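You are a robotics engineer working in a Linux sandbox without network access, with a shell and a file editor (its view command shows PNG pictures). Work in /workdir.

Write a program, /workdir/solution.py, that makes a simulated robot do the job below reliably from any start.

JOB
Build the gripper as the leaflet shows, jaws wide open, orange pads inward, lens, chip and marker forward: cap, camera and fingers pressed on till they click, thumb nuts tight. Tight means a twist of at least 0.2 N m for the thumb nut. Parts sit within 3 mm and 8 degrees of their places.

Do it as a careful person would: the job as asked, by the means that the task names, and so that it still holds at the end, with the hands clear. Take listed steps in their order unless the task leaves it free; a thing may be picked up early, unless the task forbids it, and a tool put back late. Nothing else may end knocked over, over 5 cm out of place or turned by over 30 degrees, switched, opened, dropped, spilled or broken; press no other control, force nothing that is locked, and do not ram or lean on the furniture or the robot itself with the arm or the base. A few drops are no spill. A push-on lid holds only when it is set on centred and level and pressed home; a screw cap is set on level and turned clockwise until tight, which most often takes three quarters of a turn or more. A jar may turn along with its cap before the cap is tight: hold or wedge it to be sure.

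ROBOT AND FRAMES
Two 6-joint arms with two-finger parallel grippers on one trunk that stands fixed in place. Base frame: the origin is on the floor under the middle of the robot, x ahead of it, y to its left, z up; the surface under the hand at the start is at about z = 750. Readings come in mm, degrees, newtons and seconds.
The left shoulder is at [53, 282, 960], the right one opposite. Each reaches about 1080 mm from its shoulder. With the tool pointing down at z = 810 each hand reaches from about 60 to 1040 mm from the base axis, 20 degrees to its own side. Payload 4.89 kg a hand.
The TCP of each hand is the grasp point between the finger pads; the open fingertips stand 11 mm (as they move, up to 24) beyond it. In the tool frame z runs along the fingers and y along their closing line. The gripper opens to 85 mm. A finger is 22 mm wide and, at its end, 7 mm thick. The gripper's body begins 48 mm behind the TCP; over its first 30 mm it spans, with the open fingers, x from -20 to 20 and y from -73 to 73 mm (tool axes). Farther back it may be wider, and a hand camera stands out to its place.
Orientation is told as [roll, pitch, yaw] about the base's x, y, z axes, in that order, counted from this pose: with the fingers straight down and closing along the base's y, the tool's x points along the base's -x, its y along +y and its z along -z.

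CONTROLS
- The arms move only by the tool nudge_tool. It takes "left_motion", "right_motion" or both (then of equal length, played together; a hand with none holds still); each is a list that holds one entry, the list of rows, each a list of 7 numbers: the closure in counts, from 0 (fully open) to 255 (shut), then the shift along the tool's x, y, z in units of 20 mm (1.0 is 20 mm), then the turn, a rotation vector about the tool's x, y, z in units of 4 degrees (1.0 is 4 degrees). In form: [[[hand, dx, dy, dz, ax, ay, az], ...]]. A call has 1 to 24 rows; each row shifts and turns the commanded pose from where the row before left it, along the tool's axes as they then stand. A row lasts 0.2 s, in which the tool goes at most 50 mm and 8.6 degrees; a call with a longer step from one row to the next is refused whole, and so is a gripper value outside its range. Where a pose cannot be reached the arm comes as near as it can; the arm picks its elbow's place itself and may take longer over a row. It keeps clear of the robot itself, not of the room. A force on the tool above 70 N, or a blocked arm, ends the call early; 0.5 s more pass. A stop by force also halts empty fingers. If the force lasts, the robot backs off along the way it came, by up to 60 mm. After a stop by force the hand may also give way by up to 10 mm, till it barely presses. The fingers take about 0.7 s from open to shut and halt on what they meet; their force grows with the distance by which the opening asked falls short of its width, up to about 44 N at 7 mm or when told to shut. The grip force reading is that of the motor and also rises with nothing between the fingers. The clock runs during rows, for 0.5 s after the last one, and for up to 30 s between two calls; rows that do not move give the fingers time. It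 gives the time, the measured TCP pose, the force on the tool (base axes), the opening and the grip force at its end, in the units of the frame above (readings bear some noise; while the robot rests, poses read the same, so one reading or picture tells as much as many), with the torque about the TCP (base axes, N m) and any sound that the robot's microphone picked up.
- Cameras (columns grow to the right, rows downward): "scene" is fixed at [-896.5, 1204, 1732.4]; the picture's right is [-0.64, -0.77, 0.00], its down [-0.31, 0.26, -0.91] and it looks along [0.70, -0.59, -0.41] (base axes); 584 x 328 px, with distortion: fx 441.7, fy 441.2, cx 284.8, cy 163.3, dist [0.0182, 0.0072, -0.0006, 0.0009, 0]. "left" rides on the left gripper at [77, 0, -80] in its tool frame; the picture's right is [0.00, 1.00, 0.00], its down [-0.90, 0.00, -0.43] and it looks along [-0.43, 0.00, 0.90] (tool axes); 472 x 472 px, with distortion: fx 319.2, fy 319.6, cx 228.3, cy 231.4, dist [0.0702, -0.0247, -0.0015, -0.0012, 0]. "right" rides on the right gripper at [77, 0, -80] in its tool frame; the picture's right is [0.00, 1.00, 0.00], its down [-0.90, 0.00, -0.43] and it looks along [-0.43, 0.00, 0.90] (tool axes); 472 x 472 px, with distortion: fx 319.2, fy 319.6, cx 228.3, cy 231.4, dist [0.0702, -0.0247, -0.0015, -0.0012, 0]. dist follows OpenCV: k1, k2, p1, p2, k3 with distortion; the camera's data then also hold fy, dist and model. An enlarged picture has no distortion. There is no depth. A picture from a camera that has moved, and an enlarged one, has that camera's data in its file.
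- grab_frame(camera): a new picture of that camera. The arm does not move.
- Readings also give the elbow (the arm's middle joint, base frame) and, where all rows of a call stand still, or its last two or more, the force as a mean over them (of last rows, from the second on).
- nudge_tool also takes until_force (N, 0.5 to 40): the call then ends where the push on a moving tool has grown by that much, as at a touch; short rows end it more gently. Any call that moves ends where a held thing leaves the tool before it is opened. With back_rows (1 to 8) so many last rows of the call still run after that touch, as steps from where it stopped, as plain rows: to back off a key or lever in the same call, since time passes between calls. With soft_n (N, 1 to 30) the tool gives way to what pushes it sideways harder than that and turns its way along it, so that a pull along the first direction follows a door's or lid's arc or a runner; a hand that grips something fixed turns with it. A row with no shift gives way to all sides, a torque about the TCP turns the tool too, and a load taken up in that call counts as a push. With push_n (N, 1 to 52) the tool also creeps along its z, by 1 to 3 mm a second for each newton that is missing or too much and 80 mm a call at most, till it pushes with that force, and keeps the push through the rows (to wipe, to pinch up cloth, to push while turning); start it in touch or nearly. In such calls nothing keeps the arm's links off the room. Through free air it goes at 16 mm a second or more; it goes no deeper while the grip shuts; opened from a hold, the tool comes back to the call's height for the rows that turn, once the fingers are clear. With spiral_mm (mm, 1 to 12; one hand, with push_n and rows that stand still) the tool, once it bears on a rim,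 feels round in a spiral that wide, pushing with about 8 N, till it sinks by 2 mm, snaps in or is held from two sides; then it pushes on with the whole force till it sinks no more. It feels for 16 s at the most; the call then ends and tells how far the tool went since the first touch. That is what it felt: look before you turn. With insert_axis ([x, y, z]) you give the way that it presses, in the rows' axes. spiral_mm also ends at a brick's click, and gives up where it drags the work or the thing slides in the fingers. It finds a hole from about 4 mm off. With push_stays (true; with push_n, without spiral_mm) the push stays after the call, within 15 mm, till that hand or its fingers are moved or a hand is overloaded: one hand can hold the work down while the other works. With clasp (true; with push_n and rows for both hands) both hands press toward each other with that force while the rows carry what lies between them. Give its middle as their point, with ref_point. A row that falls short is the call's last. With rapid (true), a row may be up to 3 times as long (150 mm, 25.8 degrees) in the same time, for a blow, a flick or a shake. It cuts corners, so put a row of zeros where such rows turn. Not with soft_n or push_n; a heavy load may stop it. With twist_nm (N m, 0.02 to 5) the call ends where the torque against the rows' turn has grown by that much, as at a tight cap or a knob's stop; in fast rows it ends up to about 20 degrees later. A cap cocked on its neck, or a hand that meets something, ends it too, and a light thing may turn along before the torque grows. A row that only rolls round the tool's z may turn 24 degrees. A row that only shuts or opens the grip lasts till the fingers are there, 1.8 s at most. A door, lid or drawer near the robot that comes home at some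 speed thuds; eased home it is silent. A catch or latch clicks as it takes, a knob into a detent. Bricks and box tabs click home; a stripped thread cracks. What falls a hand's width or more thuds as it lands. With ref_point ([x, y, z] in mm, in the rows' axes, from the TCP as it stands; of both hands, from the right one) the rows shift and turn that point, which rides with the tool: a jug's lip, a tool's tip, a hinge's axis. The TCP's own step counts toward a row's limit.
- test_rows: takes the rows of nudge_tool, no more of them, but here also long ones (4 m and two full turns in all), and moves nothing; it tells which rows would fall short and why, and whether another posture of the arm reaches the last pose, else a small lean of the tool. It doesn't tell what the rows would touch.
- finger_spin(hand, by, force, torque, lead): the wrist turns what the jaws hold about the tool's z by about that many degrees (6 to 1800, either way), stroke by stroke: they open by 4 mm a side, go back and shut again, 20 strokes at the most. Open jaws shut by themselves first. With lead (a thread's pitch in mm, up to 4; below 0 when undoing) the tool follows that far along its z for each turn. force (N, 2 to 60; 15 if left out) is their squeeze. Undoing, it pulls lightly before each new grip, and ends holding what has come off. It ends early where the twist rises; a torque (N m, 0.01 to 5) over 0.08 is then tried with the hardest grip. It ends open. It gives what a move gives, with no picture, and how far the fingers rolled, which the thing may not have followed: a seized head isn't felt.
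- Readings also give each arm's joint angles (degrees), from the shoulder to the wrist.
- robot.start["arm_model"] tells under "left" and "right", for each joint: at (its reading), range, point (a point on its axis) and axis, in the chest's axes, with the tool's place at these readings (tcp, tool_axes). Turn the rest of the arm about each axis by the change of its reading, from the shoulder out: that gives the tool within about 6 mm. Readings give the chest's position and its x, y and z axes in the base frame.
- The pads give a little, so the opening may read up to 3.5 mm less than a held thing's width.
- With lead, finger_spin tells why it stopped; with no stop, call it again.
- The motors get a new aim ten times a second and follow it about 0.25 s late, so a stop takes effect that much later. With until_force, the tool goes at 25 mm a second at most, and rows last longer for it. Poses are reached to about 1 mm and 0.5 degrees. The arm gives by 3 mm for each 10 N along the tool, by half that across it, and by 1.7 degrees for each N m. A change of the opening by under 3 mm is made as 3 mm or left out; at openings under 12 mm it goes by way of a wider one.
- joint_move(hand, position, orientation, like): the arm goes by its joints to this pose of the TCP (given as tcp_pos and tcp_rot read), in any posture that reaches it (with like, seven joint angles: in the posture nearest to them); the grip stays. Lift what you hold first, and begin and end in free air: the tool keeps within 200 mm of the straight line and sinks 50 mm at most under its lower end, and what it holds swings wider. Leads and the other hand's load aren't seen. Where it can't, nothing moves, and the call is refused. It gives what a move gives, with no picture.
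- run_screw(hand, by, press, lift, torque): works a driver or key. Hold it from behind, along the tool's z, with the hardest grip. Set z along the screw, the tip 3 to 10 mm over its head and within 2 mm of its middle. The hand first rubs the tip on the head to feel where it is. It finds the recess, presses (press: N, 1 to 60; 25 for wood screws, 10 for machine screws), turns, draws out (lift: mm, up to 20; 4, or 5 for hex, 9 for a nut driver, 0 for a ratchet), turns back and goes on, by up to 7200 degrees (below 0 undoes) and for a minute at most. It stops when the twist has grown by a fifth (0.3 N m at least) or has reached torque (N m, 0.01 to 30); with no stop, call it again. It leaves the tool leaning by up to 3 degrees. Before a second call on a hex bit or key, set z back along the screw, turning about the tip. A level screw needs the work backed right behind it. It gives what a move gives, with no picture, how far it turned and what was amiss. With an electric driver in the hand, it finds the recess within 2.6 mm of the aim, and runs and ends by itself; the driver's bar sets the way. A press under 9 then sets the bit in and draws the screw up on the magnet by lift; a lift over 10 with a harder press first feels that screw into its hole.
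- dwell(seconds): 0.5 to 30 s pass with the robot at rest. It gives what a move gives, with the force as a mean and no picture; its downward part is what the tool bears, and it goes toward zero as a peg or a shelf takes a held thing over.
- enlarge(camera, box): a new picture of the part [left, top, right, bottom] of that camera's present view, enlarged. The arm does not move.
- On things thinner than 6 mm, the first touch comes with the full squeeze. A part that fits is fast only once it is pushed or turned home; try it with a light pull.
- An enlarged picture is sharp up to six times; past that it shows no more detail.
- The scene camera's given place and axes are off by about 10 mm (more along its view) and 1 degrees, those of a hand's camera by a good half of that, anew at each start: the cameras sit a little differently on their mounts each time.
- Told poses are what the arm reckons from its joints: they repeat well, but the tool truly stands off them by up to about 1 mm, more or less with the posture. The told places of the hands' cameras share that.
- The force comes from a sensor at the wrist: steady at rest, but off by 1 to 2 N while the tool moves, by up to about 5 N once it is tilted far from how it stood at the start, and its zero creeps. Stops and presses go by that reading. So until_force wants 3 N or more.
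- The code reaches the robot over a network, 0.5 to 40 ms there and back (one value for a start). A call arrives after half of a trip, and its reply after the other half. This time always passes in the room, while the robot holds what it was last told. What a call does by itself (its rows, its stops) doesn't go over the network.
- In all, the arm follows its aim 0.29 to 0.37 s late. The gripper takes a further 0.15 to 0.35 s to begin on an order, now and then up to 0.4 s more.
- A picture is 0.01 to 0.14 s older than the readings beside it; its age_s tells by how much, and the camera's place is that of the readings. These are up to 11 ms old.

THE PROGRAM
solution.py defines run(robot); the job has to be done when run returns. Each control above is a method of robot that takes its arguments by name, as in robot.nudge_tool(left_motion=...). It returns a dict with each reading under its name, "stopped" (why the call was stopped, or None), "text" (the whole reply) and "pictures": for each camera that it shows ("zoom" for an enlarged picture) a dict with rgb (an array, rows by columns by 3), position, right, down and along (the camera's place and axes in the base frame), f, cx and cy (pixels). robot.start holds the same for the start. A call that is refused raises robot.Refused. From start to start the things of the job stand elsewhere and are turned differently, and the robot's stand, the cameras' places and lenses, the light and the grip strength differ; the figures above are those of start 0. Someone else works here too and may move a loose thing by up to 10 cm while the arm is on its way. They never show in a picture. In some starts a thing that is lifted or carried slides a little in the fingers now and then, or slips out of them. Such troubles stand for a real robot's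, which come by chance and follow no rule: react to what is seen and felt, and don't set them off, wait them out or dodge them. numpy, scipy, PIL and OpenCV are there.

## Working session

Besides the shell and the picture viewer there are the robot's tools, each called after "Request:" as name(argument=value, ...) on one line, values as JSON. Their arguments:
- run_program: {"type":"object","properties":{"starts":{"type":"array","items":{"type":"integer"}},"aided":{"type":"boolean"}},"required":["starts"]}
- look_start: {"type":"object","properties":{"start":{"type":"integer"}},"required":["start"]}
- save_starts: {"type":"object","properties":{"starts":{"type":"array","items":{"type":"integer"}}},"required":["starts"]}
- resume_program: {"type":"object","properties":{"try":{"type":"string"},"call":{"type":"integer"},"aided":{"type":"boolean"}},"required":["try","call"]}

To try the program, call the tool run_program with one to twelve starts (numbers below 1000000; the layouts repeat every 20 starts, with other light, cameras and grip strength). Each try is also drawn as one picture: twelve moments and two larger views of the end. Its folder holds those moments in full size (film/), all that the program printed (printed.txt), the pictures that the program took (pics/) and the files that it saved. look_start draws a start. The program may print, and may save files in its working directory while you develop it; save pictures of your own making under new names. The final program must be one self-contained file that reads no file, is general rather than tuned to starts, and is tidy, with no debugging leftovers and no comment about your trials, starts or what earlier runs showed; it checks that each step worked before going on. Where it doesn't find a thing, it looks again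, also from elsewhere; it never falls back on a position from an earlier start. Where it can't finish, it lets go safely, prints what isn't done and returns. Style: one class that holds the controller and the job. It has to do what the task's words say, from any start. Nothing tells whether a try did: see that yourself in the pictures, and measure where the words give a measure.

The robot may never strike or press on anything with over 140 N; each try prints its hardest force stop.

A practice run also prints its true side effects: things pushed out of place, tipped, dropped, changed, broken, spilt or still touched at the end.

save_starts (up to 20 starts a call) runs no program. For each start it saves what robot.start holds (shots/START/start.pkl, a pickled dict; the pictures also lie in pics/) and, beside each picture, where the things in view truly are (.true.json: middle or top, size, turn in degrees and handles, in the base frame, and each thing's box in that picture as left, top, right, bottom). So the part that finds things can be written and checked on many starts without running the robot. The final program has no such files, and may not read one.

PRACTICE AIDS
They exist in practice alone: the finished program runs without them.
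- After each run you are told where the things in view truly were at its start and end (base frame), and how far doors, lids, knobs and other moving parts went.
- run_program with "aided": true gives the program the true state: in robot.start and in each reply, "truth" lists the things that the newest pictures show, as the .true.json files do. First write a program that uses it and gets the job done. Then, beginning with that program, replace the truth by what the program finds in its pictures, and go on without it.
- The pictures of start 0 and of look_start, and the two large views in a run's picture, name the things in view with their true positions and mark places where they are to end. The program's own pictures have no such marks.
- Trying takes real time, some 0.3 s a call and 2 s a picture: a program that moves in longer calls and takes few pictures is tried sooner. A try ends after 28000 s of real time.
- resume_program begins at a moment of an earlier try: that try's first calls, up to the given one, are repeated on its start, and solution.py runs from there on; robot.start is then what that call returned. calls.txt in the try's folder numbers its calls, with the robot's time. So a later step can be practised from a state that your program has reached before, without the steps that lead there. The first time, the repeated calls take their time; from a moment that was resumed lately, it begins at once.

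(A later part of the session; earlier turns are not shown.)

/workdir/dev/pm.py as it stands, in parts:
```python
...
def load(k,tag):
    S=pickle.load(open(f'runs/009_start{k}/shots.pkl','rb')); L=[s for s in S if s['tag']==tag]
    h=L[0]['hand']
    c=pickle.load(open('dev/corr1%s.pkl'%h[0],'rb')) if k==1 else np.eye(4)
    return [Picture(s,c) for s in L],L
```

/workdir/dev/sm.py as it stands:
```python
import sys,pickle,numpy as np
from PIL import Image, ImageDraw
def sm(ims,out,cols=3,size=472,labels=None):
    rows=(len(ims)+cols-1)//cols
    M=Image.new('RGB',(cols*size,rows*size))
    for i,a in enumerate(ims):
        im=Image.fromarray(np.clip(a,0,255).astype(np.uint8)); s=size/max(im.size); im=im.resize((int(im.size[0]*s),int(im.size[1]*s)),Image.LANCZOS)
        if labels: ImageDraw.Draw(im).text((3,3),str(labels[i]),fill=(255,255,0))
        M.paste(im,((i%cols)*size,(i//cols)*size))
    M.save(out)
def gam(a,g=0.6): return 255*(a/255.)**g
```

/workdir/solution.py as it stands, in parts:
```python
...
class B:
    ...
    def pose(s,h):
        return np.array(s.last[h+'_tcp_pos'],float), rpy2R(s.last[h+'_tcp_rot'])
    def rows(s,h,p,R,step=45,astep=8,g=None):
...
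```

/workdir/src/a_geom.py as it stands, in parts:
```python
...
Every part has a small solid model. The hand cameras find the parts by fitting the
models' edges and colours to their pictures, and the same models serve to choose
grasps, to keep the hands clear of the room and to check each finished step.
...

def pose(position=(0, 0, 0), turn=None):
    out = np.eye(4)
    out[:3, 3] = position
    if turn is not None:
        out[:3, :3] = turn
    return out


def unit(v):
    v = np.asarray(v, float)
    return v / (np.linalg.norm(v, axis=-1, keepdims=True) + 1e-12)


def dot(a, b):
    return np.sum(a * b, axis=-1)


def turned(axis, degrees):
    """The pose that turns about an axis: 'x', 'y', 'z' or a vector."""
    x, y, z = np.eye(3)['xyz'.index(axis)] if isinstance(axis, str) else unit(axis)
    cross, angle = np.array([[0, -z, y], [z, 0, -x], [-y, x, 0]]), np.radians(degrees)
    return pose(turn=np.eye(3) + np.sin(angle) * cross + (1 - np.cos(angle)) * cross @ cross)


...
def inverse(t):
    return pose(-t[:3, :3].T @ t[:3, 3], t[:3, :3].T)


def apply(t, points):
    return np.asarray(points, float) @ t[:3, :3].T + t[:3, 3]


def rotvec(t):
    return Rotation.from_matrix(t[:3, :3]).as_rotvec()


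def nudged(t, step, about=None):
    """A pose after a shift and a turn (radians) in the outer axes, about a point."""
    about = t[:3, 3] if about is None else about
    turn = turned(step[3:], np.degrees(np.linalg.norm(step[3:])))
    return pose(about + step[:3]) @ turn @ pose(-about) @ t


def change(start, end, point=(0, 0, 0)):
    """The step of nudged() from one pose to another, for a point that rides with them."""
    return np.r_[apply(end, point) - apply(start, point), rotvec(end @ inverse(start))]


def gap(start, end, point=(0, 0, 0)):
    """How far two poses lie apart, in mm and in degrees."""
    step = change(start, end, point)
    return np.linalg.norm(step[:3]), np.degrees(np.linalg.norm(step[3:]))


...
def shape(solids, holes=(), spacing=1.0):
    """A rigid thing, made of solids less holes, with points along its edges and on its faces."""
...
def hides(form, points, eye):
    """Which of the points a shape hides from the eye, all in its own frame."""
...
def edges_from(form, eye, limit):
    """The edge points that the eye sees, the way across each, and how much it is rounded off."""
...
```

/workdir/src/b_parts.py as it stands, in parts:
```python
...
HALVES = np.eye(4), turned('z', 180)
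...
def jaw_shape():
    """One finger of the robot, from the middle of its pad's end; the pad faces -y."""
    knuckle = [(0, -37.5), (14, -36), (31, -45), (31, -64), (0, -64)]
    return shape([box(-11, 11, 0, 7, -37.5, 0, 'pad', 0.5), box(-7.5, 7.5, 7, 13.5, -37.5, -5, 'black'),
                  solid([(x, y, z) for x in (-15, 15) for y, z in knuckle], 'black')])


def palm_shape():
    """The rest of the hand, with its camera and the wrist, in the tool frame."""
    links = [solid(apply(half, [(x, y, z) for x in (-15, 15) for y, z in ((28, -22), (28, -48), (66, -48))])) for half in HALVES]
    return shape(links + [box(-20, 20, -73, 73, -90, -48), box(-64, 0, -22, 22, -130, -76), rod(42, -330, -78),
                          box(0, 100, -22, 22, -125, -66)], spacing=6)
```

```bash
cd /workdir
cat > src/c_vision.py <<'E'
# ------------------------------------------------------------------ pictures

MOUNT = pose((77, 0, -80), np.array([[0, 1, 0], [-0.9026, 0, -0.4305], [-0.4305, 0, 0.9026]]).T)


def picture(data, mount):
    """A hand camera's picture without distortion; mount is the camera's true pose in the tool frame."""
    rgb, f, centre = data['rgb'], data['f'], np.array([data['cx'], data['cy']])
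    if 'dist' in data:
        lens, ideal = (np.array([[f, 0, centre[0]], [0, fy, centre[1]], [0, 0, 1]]) for fy in (data['fy'], f))
        maps = cv2.initUndistortRectifyMap(lens, np.array(data['dist']), None, ideal, rgb.shape[1::-1], cv2.CV_32F)
        rgb = cv2.remap(rgb, *maps, cv2.INTER_CUBIC, borderMode=cv2.BORDER_REPLICATE)
    u, _, vt = np.linalg.svd(np.array([data['right'], data['down'], data['along']]).T)
    tool = pose(data['position'], u @ vt) @ inverse(MOUNT)
    return Record(rgb=rgb, f=f, centre=centre, size=np.array(rgb.shape[1::-1]), tool=tool, pose=tool @ mount, hiders=[],
                  tone=cv2.GaussianBlur(np.log(rgb.astype(np.float32) + 30), (0, 0), 0.8))


def project(view, points):
    local = (points - view.pose[:3, 3]) @ view.pose[:3, :3]
    return view.centre + view.f * local[..., :2] / np.maximum(local[..., 2:], 1)


def on_level(view, pixels, z):
    """The points at a height that lie behind the pixels."""
    flat = (np.asarray(pixels, float) - view.centre) / view.f
    rays = np.concatenate([flat, np.ones_like(flat[..., :1])], axis=-1) @ view.pose[:3, :3].T
    return view.pose[:3, 3] + rays * (z - view.pose[2, 3]) / rays[..., 2:]


def shows(view, pixels, margin=3):
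    return np.all((pixels >= margin) & (pixels <= view.size - 1 - margin), axis=-1)


def sample(image, pixels):
    pixels = pixels.astype(np.float32)
    return cv2.remap(image, pixels[..., 0], pixels[..., 1], cv2.INTER_LINEAR, borderMode=cv2.BORDER_REPLICATE)


def in_sight(view, points, hiders):
    """Which points are in the picture and behind none of the hiders, each a shape and its place."""
    eye, keep = view.pose[:3, 3], shows(view, project(view, points))
    ray = unit(eye - points)
    for form, place in list(hiders) + view.hiders:
        towards = apply(place, form.middle) - points
        near = keep & (np.linalg.norm(towards - ray * dot(towards, ray).clip(0)[:, None], axis=1) < form.radius)
        if near.any():
            back = inverse(place)
            keep[near] = ~hides(form, apply(back, points[near] + 0.5 * ray[near]), apply(back, eye))
    return keep


def edge_steps(view, form, place, reach, hiders, limit):
    """A shape's edges in a picture, each with the steps in tone within reach (mm) of it."""
    points, across, blur = edges_from(form, apply(inverse(place), view.pose[:3, 3]), limit)
    keep = in_sight(view, apply(place, points), hiders)
    if keep.sum() < 8:
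        return None
    points, world = points[keep], apply(place, points[keep])
    pixels = project(view, world)
    normals = unit(project(view, world + 0.1 * across[keep] @ place[:3, :3].T) - pixels)
    scale = view.f / apply(inverse(view.pose), world)[:, 2]
    half = int(np.ceil(max(reach * np.median(scale), 2))) + 2
    along = np.arange(-half, half + 1)
    line = pixels[:, None] + along[None, :, None] * normals[:, None]
    profile = sum(sample(view.tone, line + k * normals[:, None, ::-1] * [1, -1]) for k in (-1.3, 0, 1.3)) / 3
    slope = np.linalg.norm(profile[:, 2:] - profile[:, :-2], axis=2) / 2
    before, here, after = slope[:, :-2], slope[:, 1:-1], slope[:, 2:]
    peaks = np.where((here > before) & (here >= after) & shows(view, line[:, 2:-2], 1), here, 0)
    best = np.argsort(-peaks, axis=1)[:, :4]
    fraction = 0.5 * (before - after) / np.minimum(before - 2 * here + after, -1e-9)
    strength = np.take_along_axis(peaks, best, 1)
    return Record(view=view, points=points, pixels=pixels, normals=normals, scale=scale, strength=strength,
                  steps=along[2:-2][best] + np.take_along_axis(fraction, best, 1).clip(-0.5, 0.5),
                  clear=strength ** 2 / (strength ** 2 + 0.025 ** 2), blur=np.hypot(0.5 / scale, blur[keep]),
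                  ways=np.c_[normals, -dot(normals, pixels - view.centre) / view.f] @ view.pose[:3, :3].T)


def matches(edges, world, width):
    """Misfits (mm) of the edge points, moved to world, to their likeliest steps, and how good these are."""
    moved = dot(project(edges.view, world) - edges.pixels, edges.normals)
    misfit = (edges.steps - moved[:, None]) / edges.scale[:, None]
    fitness = edges.clear * np.exp(-0.5 * misfit ** 2 / (width ** 2 + edges.blur[:, None] ** 2))
    best = np.arange(len(misfit)), (fitness * edges.strength ** 0.3).argmax(1)
    return misfit[best], fitness[best]


def refine(views, form, place, widths, hiders=(), trust=(30, 30), play=0.2, limit=400, frame=np.eye(4)):
    """Fits a shape's edges to pictures, in rounds that allow the given misfits (mm).

    trust is how far the first place may be off (mm and degrees, or six such along the
    axes of frame), play how far each camera's place may be. The score runs from 0 to 1.
    """
    spread = np.repeat(trust, 6 // len(trust)) * np.repeat([1, np.pi / 180], 3)
    axes = np.kron(np.eye(2), frame[:3, :3])
    prior = np.diag(np.full(6 + 3 * len(views), play ** -2.0))
    prior[:6, :6] = axes @ np.diag(spread ** -2.0) @ axes.T
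    first, shifts, found = place, np.zeros((len(views), 3)), []
    for width in widths:
        found = [(i, edge_steps(view, form, place, 2 * width + 0.7, hiders, limit)) for i, view in enumerate(views)]
        found = [(i, edges) for i, edges in found if edges]
        for _ in range(3):
            middle = apply(place, form.middle)
            normal, pull = prior.copy(), -prior @ np.r_[change(first, place, form.middle), shifts.ravel()]
            for i, edges in found:
                world = apply(place, edges.points)
                misfit, fitness = matches(edges, world + shifts[i], width)
                weight = 25 / len(world) * fitness / (width ** 2 + edges.blur ** 2)
                slopes = np.c_[edges.ways, np.cross(world - middle, edges.ways), edges.ways]
                index = np.r_[0:6, 6 + 3 * i:9 + 3 * i]
                normal[np.ix_(index, index)] += slopes.T @ (slopes * weight[:, None])
                pull[index] += slopes.T @ (weight * misfit)
            step = np.linalg.solve(normal, pull)
            place, shifts = nudged(place, step[:6], middle), shifts + step[6:].reshape(-1, 3)
    fitness = [matches(edges, apply(place, edges.points) + shifts[i], 0.25)[1] for i, edges in found]
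    return Record(place=place, score=np.concatenate(fitness).mean() if fitness else 0.0)


E
cat > src/d_robot.py <<'E'
# ------------------------------------------------------------------ the robot

HANDS = 'left', 'right'
DOWN = np.diag([-1.0, 1.0, -1.0])


def fingertips(width):
    """How far the fingertips stand beyond the TCP at an opening."""
    return np.sqrt(57.5 ** 2 - (width / 2 - 5.7) ** 2) - 33


def upright(position, yaw):
    """A tool pose with the fingers straight down; at yaw 0 the camera is on the robot's side."""
    return pose(position) @ turned('z', yaw) @ pose(turn=DOWN)


class Assembler:
    def __init__(self, robot):
        self.robot, self.reply = robot, robot.start
        self.jaw, self.palm = jaw_shape(), palm_shape()
        self.arms = {hand: self.arm_from(robot.start, hand) for hand in HANDS}
        for hand, arm in self.arms.items():
            arm.aim = picture(robot.start['pictures'][hand], MOUNT).tool
            arm.bias = np.array(robot.start[hand + '_tcp_pos']) - arm.aim[:3, 3]

    # -------------------------------------------------------------- moving

    @staticmethod
    def arm_from(start, hand):
        """An arm's measures, and what is known of the pose that it has been told to hold."""
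        model = start['arm_model'][hand]
        points = np.array(model['point']) @ np.array(start['chest axes']) + start['chest position']
        across = np.array(model['axis'][1])
        flat = points - np.outer(points @ across, across)
        return Record(base=np.r_[points[0, :2], points[1, 2]], offset=(points[6] - points[0]) @ across,
                      span=np.linalg.norm(flat[3] - flat[1]) + np.linalg.norm(flat[4] - flat[3]),
                      doubt=np.diag([0.3] * 3 + [0.003] * 3) ** 2, mount=MOUNT, grip=0, load=None)

    def wrist(self, hand, position, pointing):
        """The way that the tool's x has in the middle of the last joint's range, and the reach to spare."""
        arm = self.arms[hand]
        centre = position - 242 * pointing - arm.base
        bearing = np.arctan2(centre[1], centre[0]) - np.arcsin(np.clip(arm.offset / np.hypot(*centre[:2]), -1, 1))
        across = np.array([-np.sin(bearing), np.cos(bearing), 0])
        axis = unit(np.cross(pointing, across))
        return -axis, arm.span - np.linalg.norm(centre - arm.offset * across - 100 * axis)

    def posture(self, hand, tool):
        """The last joint's angle at a tool pose, and the reach to spare."""
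        middle, spare = self.wrist(hand, tool[:3, 3], tool[:3, 2])
        return np.degrees(np.arctan2(-middle @ tool[:3, 1], middle @ tool[:3, 0])), spare

    def reaches(self, hand, tool):
        roll, spare = self.posture(hand, tool)
        return abs(roll) < 168 and spare > 12

    def between(self, hand, start, end, share):
        """A pose on the straight way between two, with the last joint kept within its range."""
        position = start[:3, 3] + share * (end[:3, 3] - start[:3, 3])
        pointing = unit(start[:3, 2] + share * (end[:3, 2] - start[:3, 2]))
        if gap(start, end)[1] < 8:
            return nudged(start, share * change(start, end))
        roll = (1 - share) * self.posture(hand, start)[0] + share * self.posture(hand, end)[0]
        middle = self.wrist(hand, position, pointing)[0]
        return pose(position, np.c_[middle, np.cross(pointing, middle), pointing]) @ turned('z', roll)

    def way(self, hand, goals, pace):
        """The poses, row by row, that lead through the goals at a pace in mm a row."""
        poses = [self.arms[hand].aim]
        for goal in goals:
            start = poses[-1]
            probes = [self.between(hand, start, goal, share) for share in np.linspace(0, 1, 9)]
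            length, turn = 8 * np.max([gap(a, b) for a, b in zip(probes, probes[1:])], axis=0)
            count = int(np.ceil(max(length / pace, turn / 8, 1e-3)))
            poses += [self.between(hand, start, goal, k / count) for k in range(1, count + 1)]
        return poses[1:]

    def move(self, hand, *goals, pace=45, rest=1, **options):
        """Goes through the goals in straight lines; False if the move was stopped."""
        poses = self.way(hand, goals, pace)
        poses += poses[-1:] * rest
        return all(self.play(hand, poses[k:k + 24], **options) for k in range(0, len(poses), 24))

    def play(self, hand, poses, **options):
        """One call of rows. Rows move the commanded pose, so that pose is tracked from them and the readings."""
        arm = self.arms[hand]
        steps = [inverse(a) @ b for a, b in zip([arm.aim] + poses, poses)]
        rows = [[arm.grip, *(step[:3, 3] / 20).tolist(), *(np.degrees(rotvec(step)) / 4).tolist()] for step in steps]
        self.reply = self.robot.nudge_tool(**{hand + '_motion': [rows]}, **options)
        carry = np.eye(6)
        carry[:3, 3:] = np.cross(np.eye(3), poses[-1][:3, 3] - arm.aim[:3, 3]).T
        arm.aim, arm.doubt = poses[-1], carry @ arm.doubt @ carry.T + np.diag([0.03] * 3 + [1e-4] * 3) ** 2
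        off, turn = gap(arm.aim, self.tool(hand))
        arrived = not self.reply['stopped'] and off < 4 and turn < 2
        self.track(hand, anew=not arrived or 'push_n' in options)
        return arrived

    def tool(self, hand):
        turn = Rotation.from_euler('xyz', self.reply[hand + '_tcp_rot'], degrees=True).as_matrix()
        return pose(self.reply[hand + '_tcp_pos'] - self.arms[hand].bias, turn @ DOWN)

    def track(self, hand, anew):
        arm, noise = self.arms[hand], np.diag([0.45] * 3 + [0.003] * 3) ** 2
        if anew:
            arm.aim, arm.doubt = self.tool(hand), 4 * noise
        else:
            gain = arm.doubt @ np.linalg.inv(arm.doubt + noise)
            arm.aim, arm.doubt = nudged(arm.aim, gain @ change(arm.aim, self.tool(hand))), arm.doubt - gain @ arm.doubt

    def width(self, hand):
        return self.reply[hand + '_gripper_width']

    def set_jaws(self, hand, width):
        arm = self.arms[hand]
        arm.grip = int(np.clip(round(3 * (85.1 - width)), 0, 255))
        self.play(hand, [arm.aim])

    def jaws(self, tool, width):
        """The robot's two fingers, each as a shape and its place."""
        return [(self.jaw, tool @ half @ pose((0, width / 2, fingertips(width)))) for half in HALVES]

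    # -------------------------------------------------------------- looking

    def look(self, hand, point=None, radius=None):
        """A picture from where the hand is: all of it, or enlarged round a point."""
        arm = self.arms[hand]
        if point is None:
            data = self.robot.grab_frame(camera=hand)['pictures'][hand]
        else:
            whole = self.robot.start['pictures'][hand]
            local = apply(inverse(self.tool(hand) @ arm.mount), point)
            size = whole['rgb'].shape[0]
            half = np.clip(whole['f'] * radius * np.linalg.norm(local) / local[2] ** 2, size / 12, size / 2)
            middle = np.clip([whole['cx'], whole['cy']] + whole['f'] * local[:2] / local[2], half, size - half)
            data = self.robot.enlarge(camera=hand, box=np.r_[middle - half, middle + half].tolist())['pictures']['zoom']
        view = picture(data, arm.mount)
        view.hand, view.hiders = hand, self.jaws(view.tool, self.width(hand))
        arm.bias += 0.2 * (self.tool(hand)[:3, 3] - view.tool[:3, 3])
        return view

E
cat > dev/build.py <<'E'
import sys,glob
src=''.join(open(f).read() for f in sorted(glob.glob('/workdir/src/*.py')))
open('/workdir/dev/sol.py','w').write(src)
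for h in sys.argv[1:]: src+='\n\n'+open('/workdir/dev/'+h+'.py').read()
open('/workdir/solution.py','w').write(src)
compile(src,'solution.py','exec')
E
cat > dev/rec.py <<'E'
import pickle, time
class Rec:
    """records all replies (pictures as JPEG-free png bytes) for offline replay"""
    def __init__(s,robot):
        s._r=robot; s.start=robot.start; s.Refused=robot.Refused; s.f=open('calls.pkl','wb'); s.n=0; s.tag=None; s.truth=robot.start.get('truth'); s._put('start',{},robot.start)
    def _put(s,name,kw,r):
        r=dict(r); pics={}
        for k,p in (r.get('pictures') or {}).items():
            p=dict(p); p['rgb']=cv2.imencode('.png',p['rgb'])[1]; pics[k]=p
        r['pictures']=pics; pickle.dump((name,kw,r,s.tag),s.f); s.f.flush()
    def __getattr__(s,name):
        def f(**kw):
            r=getattr(s._r,name)(**kw); s.n+=1; s._put(name,kw,r)
            if r.get('truth') is not None: s.truth=r['truth']
            return r
        return f
LOG=open('log.txt','w')
np.set_printoptions(precision=2,suppress=True,linewidth=200)
def log(*a): print(*a,file=LOG,flush=True)
E
cat > dev/h_survey.py <<'E'
def aimed(A,hand,target,dist,yaw,tilt,roll=0):
    T=upright((0,0,0),yaw)@turned('y',tilt)@turned('x',roll)
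    C=T@MOUNT
    return pose(np.array(target)-C[:3,2]*dist-C[:3,3])@T
def run(robot):
    R=Rec(robot); A=Assembler(R)
    def go(h,T,**k):
        if not A.reaches(h,T): log('unreach',h,T[:3,3],A.posture(h,T)); return False
        ok=A.move(h,T,**k); log(h,ok,change(T,A.tool(h))*[1,1,1,57.3,57.3,57.3],np.round(A.posture(h,A.tool(h)),1),A.reply[h+'_joint angles'][6]); return ok
    body=[t for t in robot.start['truth'] if t['name']=='gripper body']
    for h,s in (('right',-1),('left',1)): go(h,upright((500,s*520,1130),s*90))
    for h,s,cells in (('left',1,[(500,450),(740,450),(740,225),(740,0),(500,0),(500,225)]),('right',-1,[(500,-450),(740,-450),(740,-225),(500,-225)])):
        for x,y in cells:
            T=upright((0,0,0),s*90)@turned('y',13); C=T@MOUNT
            T=pose(np.array([x,y,1230])-C[:3,3])@T
            if not go(h,T): continue
            R.tag=('wide',x,y); A.look(h)
            body+=[t for t in R.truth if t['name']=='gripper body']
            R.tag=('cell',x,y); v=A.look(h,(x,y,760),165); log('   settle',change(T,v.tool)*[1,1,1,57.3,57.3,57.3],A.arms[h].bias)
            R.tag=('near',x,y); A.look(h,(1240-x,y,760),150)
        go(h,upright((500,s*520,1130),s*90))
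    c=np.array(body[-1]['centre'])
    for h,s in (('left',1),('right',-1)):
        go(h,upright((c[0],c[1]+s*100,1080),s*60))
        for yaw,tilt,dist in ((130,0,230),(60,22,230),(0,0,200),(-50,-15,260),(10,-18,230),(90,10,230)):
            T=aimed(A,h,c,dist,s*yaw,tilt)
            if not go(h,T): continue
            R.tag=('body',h); v=A.look(h,c,100); log('   settle',change(T,v.tool)*[1,1,1,57.3,57.3,57.3],A.arms[h].bias)
        go(h,upright((430,s*150,960),0))
        for w in (60,30,10):
            A.set_jaws(h,w); R.tag=('pads',h,A.width(h)); A.look(h,apply(A.tool(h),(0,0,8)),w/2+25)
        A.set_jaws(h,85)
        go(h,upright((500,s*520,1130),s*90))
E
python3 dev/build.py rec h_survey && cat > /tmp/t.py <<'E'
import sys,pickle; sys.path.insert(0,'dev')
from sol import *
np.set_printoptions(precision=2,suppress=True)
class R: start=pickle.load(open('shots/0/start.pkl','rb'))
A=Assembler(R)
for h in HANDS: print(A.arms[h].base,A.arms[h].offset,A.arms[h].span,A.posture(h,A.arms[h].aim))
T=upright((0,0,0),90)@turned('y',13); print(T@MOUNT)
for x,y in [(740,0),(740,450),(500,0)]:
    C=T@MOUNT; G=pose(np.array([x,y,1230])-C[:3,3])@T; print(G[:3,3],A.posture('left',G))
w=A.way('left',[upright((600,0,1000),150),upright((600,0,1000),-120)],45); print(len(w),[round(A.posture('left',t)[0]) for t in w])
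E
python3 /tmp/t.py
```

```text
[ 60.18 420.19 959.8 ] -134.14950047800005 817.0361889080755 (np.float64(-3.1100623399520373), np.float64(295.8338052747372))
[  60.02 -419.81  959.8 ] 133.92831439999998 816.9811436357454 (np.float64(4.8404094185294175), np.float64(198.26206901833257))
[[ -1.     0.     0.    -0.  ]
 [  0.     0.98   0.22 -57.03]
 [  0.     0.22  -0.98  95.27]
 [  0.     0.     0.     1.  ]]
[ 740.     57.03 1134.73] (np.float64(-104.42803808198065), np.float64(64.11622964405933))
[ 740.    507.03 1134.73] (np.float64(-66.58227020931608), np.float64(99.78577287867802))
[ 500.     57.03 1134.73] (np.float64(-111.10424430672462), np.float64(234.74132493466698))
54 [-12, -20, -29, -38, -46, -55, -64, -73, -81, -90, -99, -107, -116, -125, -133, -142, -151, -159, -168, -177, -169, -161, -153, -145, -137, -129, -121, -113, -105, -97, -89, -81, -73, -65, -57, -50, -42, -34, -26, -18, -10, -2, 6, 14, 22, 30, 38, 46, 54, 62, 70, 78, 85, 93]
```

Request:
run_program(starts=[100], aided=true)

```text
start 100: the program ran to its end; ended at 93 s after 88 calls; force stops 0; side effects: none; picture: runs/010_start100/film.png
truly, at the start (base frame, mm): gripper body middle [601.0, -92.0, 789.0], turned -150.0 degrees; gear motor middle [534.0, 244.0, 780.0], turned 178.0 degrees; pinion gear middle [527.0, 175.0, 764.0], turned -8.0 degrees; gear rack middle [619.0, 338.0, 771.0], turned -121.0 degrees; guide roller middle [688.0, 312.0, 764.0], turned 37.0 degrees; cover strip middle [520.0, -342.0, 762.0], turned 129.0 degrees; rubber fingertip middle [694.0, -539.0, 761.0], turned -173.0 degrees; gear rack middle [655.0, 97.0, 774.0], turned -2.0 degrees; guide roller middle [699.0, 236.0, 764.0], turned -94.0 degrees; cover strip middle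 [640.0, -357.0, 763.0], turned -90.0 degrees; rubber fingertip middle [708.0, -424.0, 774.0], turned 92.0 degrees; marker tile middle [680.0, -460.0, 785.0], turned -90.0 degrees; driver card middle [738.0, -460.0, 785.0], turned -90.0 degrees; shaft cap middle [783.0, 303.0, 757.0], turned 153.0 degrees; thumb nut middle [583.0, 148.0, 765.0], turned -106.0 degrees; gripper finger middle [735.0, -280.0, 769.0], turned 41.0 degrees
truly, at the end (base frame, mm): gripper body middle [601.0, -92.0, 789.0], turned -150.0 degrees; gear motor middle [534.0, 244.0, 780.0], turned 178.0 degrees; pinion gear middle [527.0, 175.0, 764.0], turned -8.0 degrees; gear rack middle [619.0, 338.0, 771.0], turned -121.0 degrees; guide roller middle [688.0, 312.0, 764.0], turned 37.0 degrees; cover strip middle [520.0, -342.0, 762.0], turned 129.0 degrees; rubber fingertip middle [694.0, -539.0, 761.0], turned -173.0 degrees; gear rack middle [655.0, 97.0, 774.0], turned -2.0 degrees; guide roller middle [699.0, 236.0, 764.0], turned -94.0 degrees; cover strip middle [640.0, -357.0, 763.0], turned -90.0 degrees; rubber fingertip middle [708.0, -424.0, 774.0], turned 92.0 degrees; marker tile middle [680.0, -460.0, 785.0], turned -90.0 degrees; driver card middle [738.0, -460.0, 785.0], turned -90.0 degrees; shaft cap middle [783.0, 303.0, 757.0], turned 153.0 degrees; thumb nut middle [583.0, 148.0, 765.0], turned -106.0 degrees; gripper finger middle [735.0, -280.0, 769.0], turned 41.0 degrees
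```

```bash
cd /workdir; cat runs/010_start100/log.txt | cut -c1-110; cat > dev/replay.py <<'E'
import sys,pickle,glob,numpy as np,cv2
sys.path.insert(0,'/workdir/dev')
from sm import sm,gam
np.set_printoptions(precision=2,suppress=True,linewidth=200)
def calls(run,decode=True):
    if not run.startswith('runs'): run=sorted(glob.glob('/workdir/runs/*'+run))[-1]
    out=[]
    with open(run+'/calls.pkl','rb') as f:
        while True:
            try: c=pickle.load(f)
            except Exception: break
            if decode:
                for p in c[2]['pictures'].values(): p['rgb']=cv2.imdecode(p['rgb'],1)
            out.append(c)
    return out
def pics(C,kind): return [(c[3],list(c[2]['pictures'].values())[0],c[2].get('truth')) for c in C if c[3] and c[3][0]==kind and c[0] in('enlarge','grab_frame')]
E
rm -f pics/*.png; python3 - <<'E'
import sys; sys.path.insert(0,'dev')
from replay import *
C=calls('start100'); L=pics(C,'cell')+pics(C,'body')[:2]+pics(C,'pads')[:3]
sm([p['rgb'] for t,p,_ in L],'pics/a.png',5,310,[t for t,_,_ in L])
E
du -sh runs/010_start100
```

```text
right True [ 0.76  0.04  0.26 -0.1   0.   -0.2 ] [ 60.2 288. ] 60.1
left True [-0.1  -0.26 -0.2   0.1  -0.1  -0.  ] [-59.9 289.5] 59.8
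left True [ 0.3   0.41  1.07  0.2   0.   -0.  ] [-54.7 271.1] 54.5
   settle [ 0.03  0.59  0.97  0.18 -0.04 -0.07] [-0.5   0.88 -0.06]
left True [ 0.07 -0.67 -1.28 -0.1   0.1  -0.12] [-66.5 100. ] 66.4
   settle [-0.   -0.55 -0.89 -0.09  0.07 -0.11] [-0.46  0.8  -0.17]
left True [ 0.45  0.89 -0.1  -0.    0.1  -0.02] [-85.5 111.5] 85.4
   settle [ 0.4   0.92 -0.05 -0.05  0.05 -0.09] [-0.43  0.77 -0.26]
left True [-0.48  0.2   1.02 -0.    0.   -0.1 ] [-104.3   64. ] 104.3
   settle [-0.18  0.28  0.93 -0.07  0.05 -0.1 ] [-0.53  0.75 -0.22]
left True [ 0.67  0.23 -0.43 -0.1   0.   -0.1 ] [-110.9  235. ] 110.9
   settle [ 0.56  0.23 -0.5  -0.1   0.01 -0.08] [-0.52  0.74 -0.19]
left True [ 0.1  -0.17  0.17 -0.2   0.   -0.1 ] [-83.  289.8] 82.9
   settle [ 0.19 -0.14  0.16 -0.14  0.   -0.09] [-0.53  0.72 -0.19]
left True [-0.06  0.09  0.29 -0.1  -0.2   0.  ] [-59.8 289.2] 59.7
right True [ 0.06  0.47  0.43  0.1  -0.   -0.1 ] [ 54.7 271.5] 54.6
   settle [-0.1   0.42  0.17  0.13 -0.02 -0.13] [-0.69  0.06  0.32]
right True [-0.03  0.46 -1.08  0.1   0.1  -0.08] [66.7 99.9] 66.6
   settle [-0.28  0.49 -0.81  0.11  0.07 -0.07] [-0.59  0.06  0.27]
right True [ 0.26 -0.33  0.34  0.   -0.   -0.1 ] [ 85.7 111.7] 85.7
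   settle [ 0.13 -0.38  0.13  0.07  0.03 -0.12] [-0.51  0.07  0.31]
right True [-0.   -0.12 -0.17  0.1  -0.   -0.1 ] [ 83.2 290.1] 83.2
   settle [ 0.08 -0.02 -0.11  0.11 -0.01 -0.15] [-0.53  0.02  0.32]
right True [-0.46  0.3   0.27  0.1  -0.1  -0.  ] [ 59.8 288.9] 59.8
left True [ 0.64 -0.41 -0.81 -0.1  -0.17 -0.1 ] [-85.8 145.3] 85.8
left True [ 0.29 -0.15 -0.21  0.01  0.14  0.  ] [-163.5  131.9] 163.5
   settle [ 0.2  -0.13 -0.19 -0.02  0.15 -0.05] [-0.53  0.71 -0.2 ]
left True [ 0.53  0.27  0.34  0.22 -0.02  0.26] [-83.5 175.4] 83.5
   settle [0.43 0.14 0.22 0.17 0.03 0.21] [-0.51  0.74 -0.17]
left True [-0.29 -0.04 -0.25 -0.1  -0.1  -0.  ] [-33.5 168.9] 33.4
   settle [-0.22  0.04 -0.15 -0.15 -0.13 -0.04] [-0.52  0.72 -0.19]
left True [-0.06 -0.13  0.83  0.06 -0.07 -0.17] [ 20.3 288. ] -20.3
   settle [ 0.02 -0.22  0.46  0.1  -0.   -0.25] [-0.54  0.74 -0.12]
left True [ 0.39  0.45 -0.53  0.13 -0.18 -0.27] [-49.5 235.4] 49.5
   settle [ 0.64  0.42 -0.55  0.11 -0.15 -0.28] [-0.59  0.74 -0.11]
left True [ 0.19  0.28 -0.17  0.1  -0.1   0.12] [-120.7  184.6] 120.7
   settle [ 0.2   0.1  -0.25  0.08 -0.13  0.1 ] [-0.59  0.78 -0.1 ]
left True [ 0.29 -0.48 -0.2  -0.1   0.1   0.  ] [-19.1 400.9] 18.9
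left True [ 0.04  0.18  0.4  -0.2   0.   -0.1 ] [-59.7 288.1] 59.6
right True [-0.06  0.8  -0.43  0.22  0.01 -0.1 ] [ 69.7 222.8] 69.7
right True [-0.01  0.03 -0.23  0.    0.    0.2 ] [149.8 242. ] 149.9
   settle [ 0.11  0.26 -0.17  0.01  0.05  0.13] [-0.56 -0.04  0.32]
right True [ 0.27 -0.04 -0.57  0.09  0.05  0.  ] [ 67.  254.2] 67.0
   settle [ 0.4  -0.07 -0.53  0.05  0.07  0.  ] [-0.59 -0.03  0.31]
right True [ 0.69  0.23 -0.13  0.2  -0.1   0.  ] [ 19.2 278.8] 19.2
   settle [ 0.86  0.04 -0.06  0.24 -0.04 -0.07] [-0.62  0.    0.29]
right True [ 0.14 -0.19 -1.26  0.29 -0.12 -0.07] [-38.2 388.5] -38.2
   settle [ 0.29 -0.05 -0.79  0.26 -0.08 -0.06] [-0.65 -0.02  0.2 ]
right True [ 0.2  -0.16 -0.75  0.02  0.1   0.2 ] [ 34.7 367.2] 34.7
   settle [ 0.11 -0.13 -0.56  0.    0.07  0.21] [-0.63 -0.03  0.16]
right True [ 0.03 -0.09  0.15  0.1  -0.2   0.17] [105.2 285. ] 105.3
   settle [ 0.17 -0.18 -0.06  0.11 -0.23  0.09] [-0.66 -0.01  0.21]
right True [ 0.36  0.11 -0.21 -0.2  -0.1   0.3 ] [ 18.9 401. ] 19.0
right True [-0.56 -0.9  -0.45  0.3  -0.   -0.1 ] [ 59.7 288.7] 59.7
34M	runs/010_start100
```

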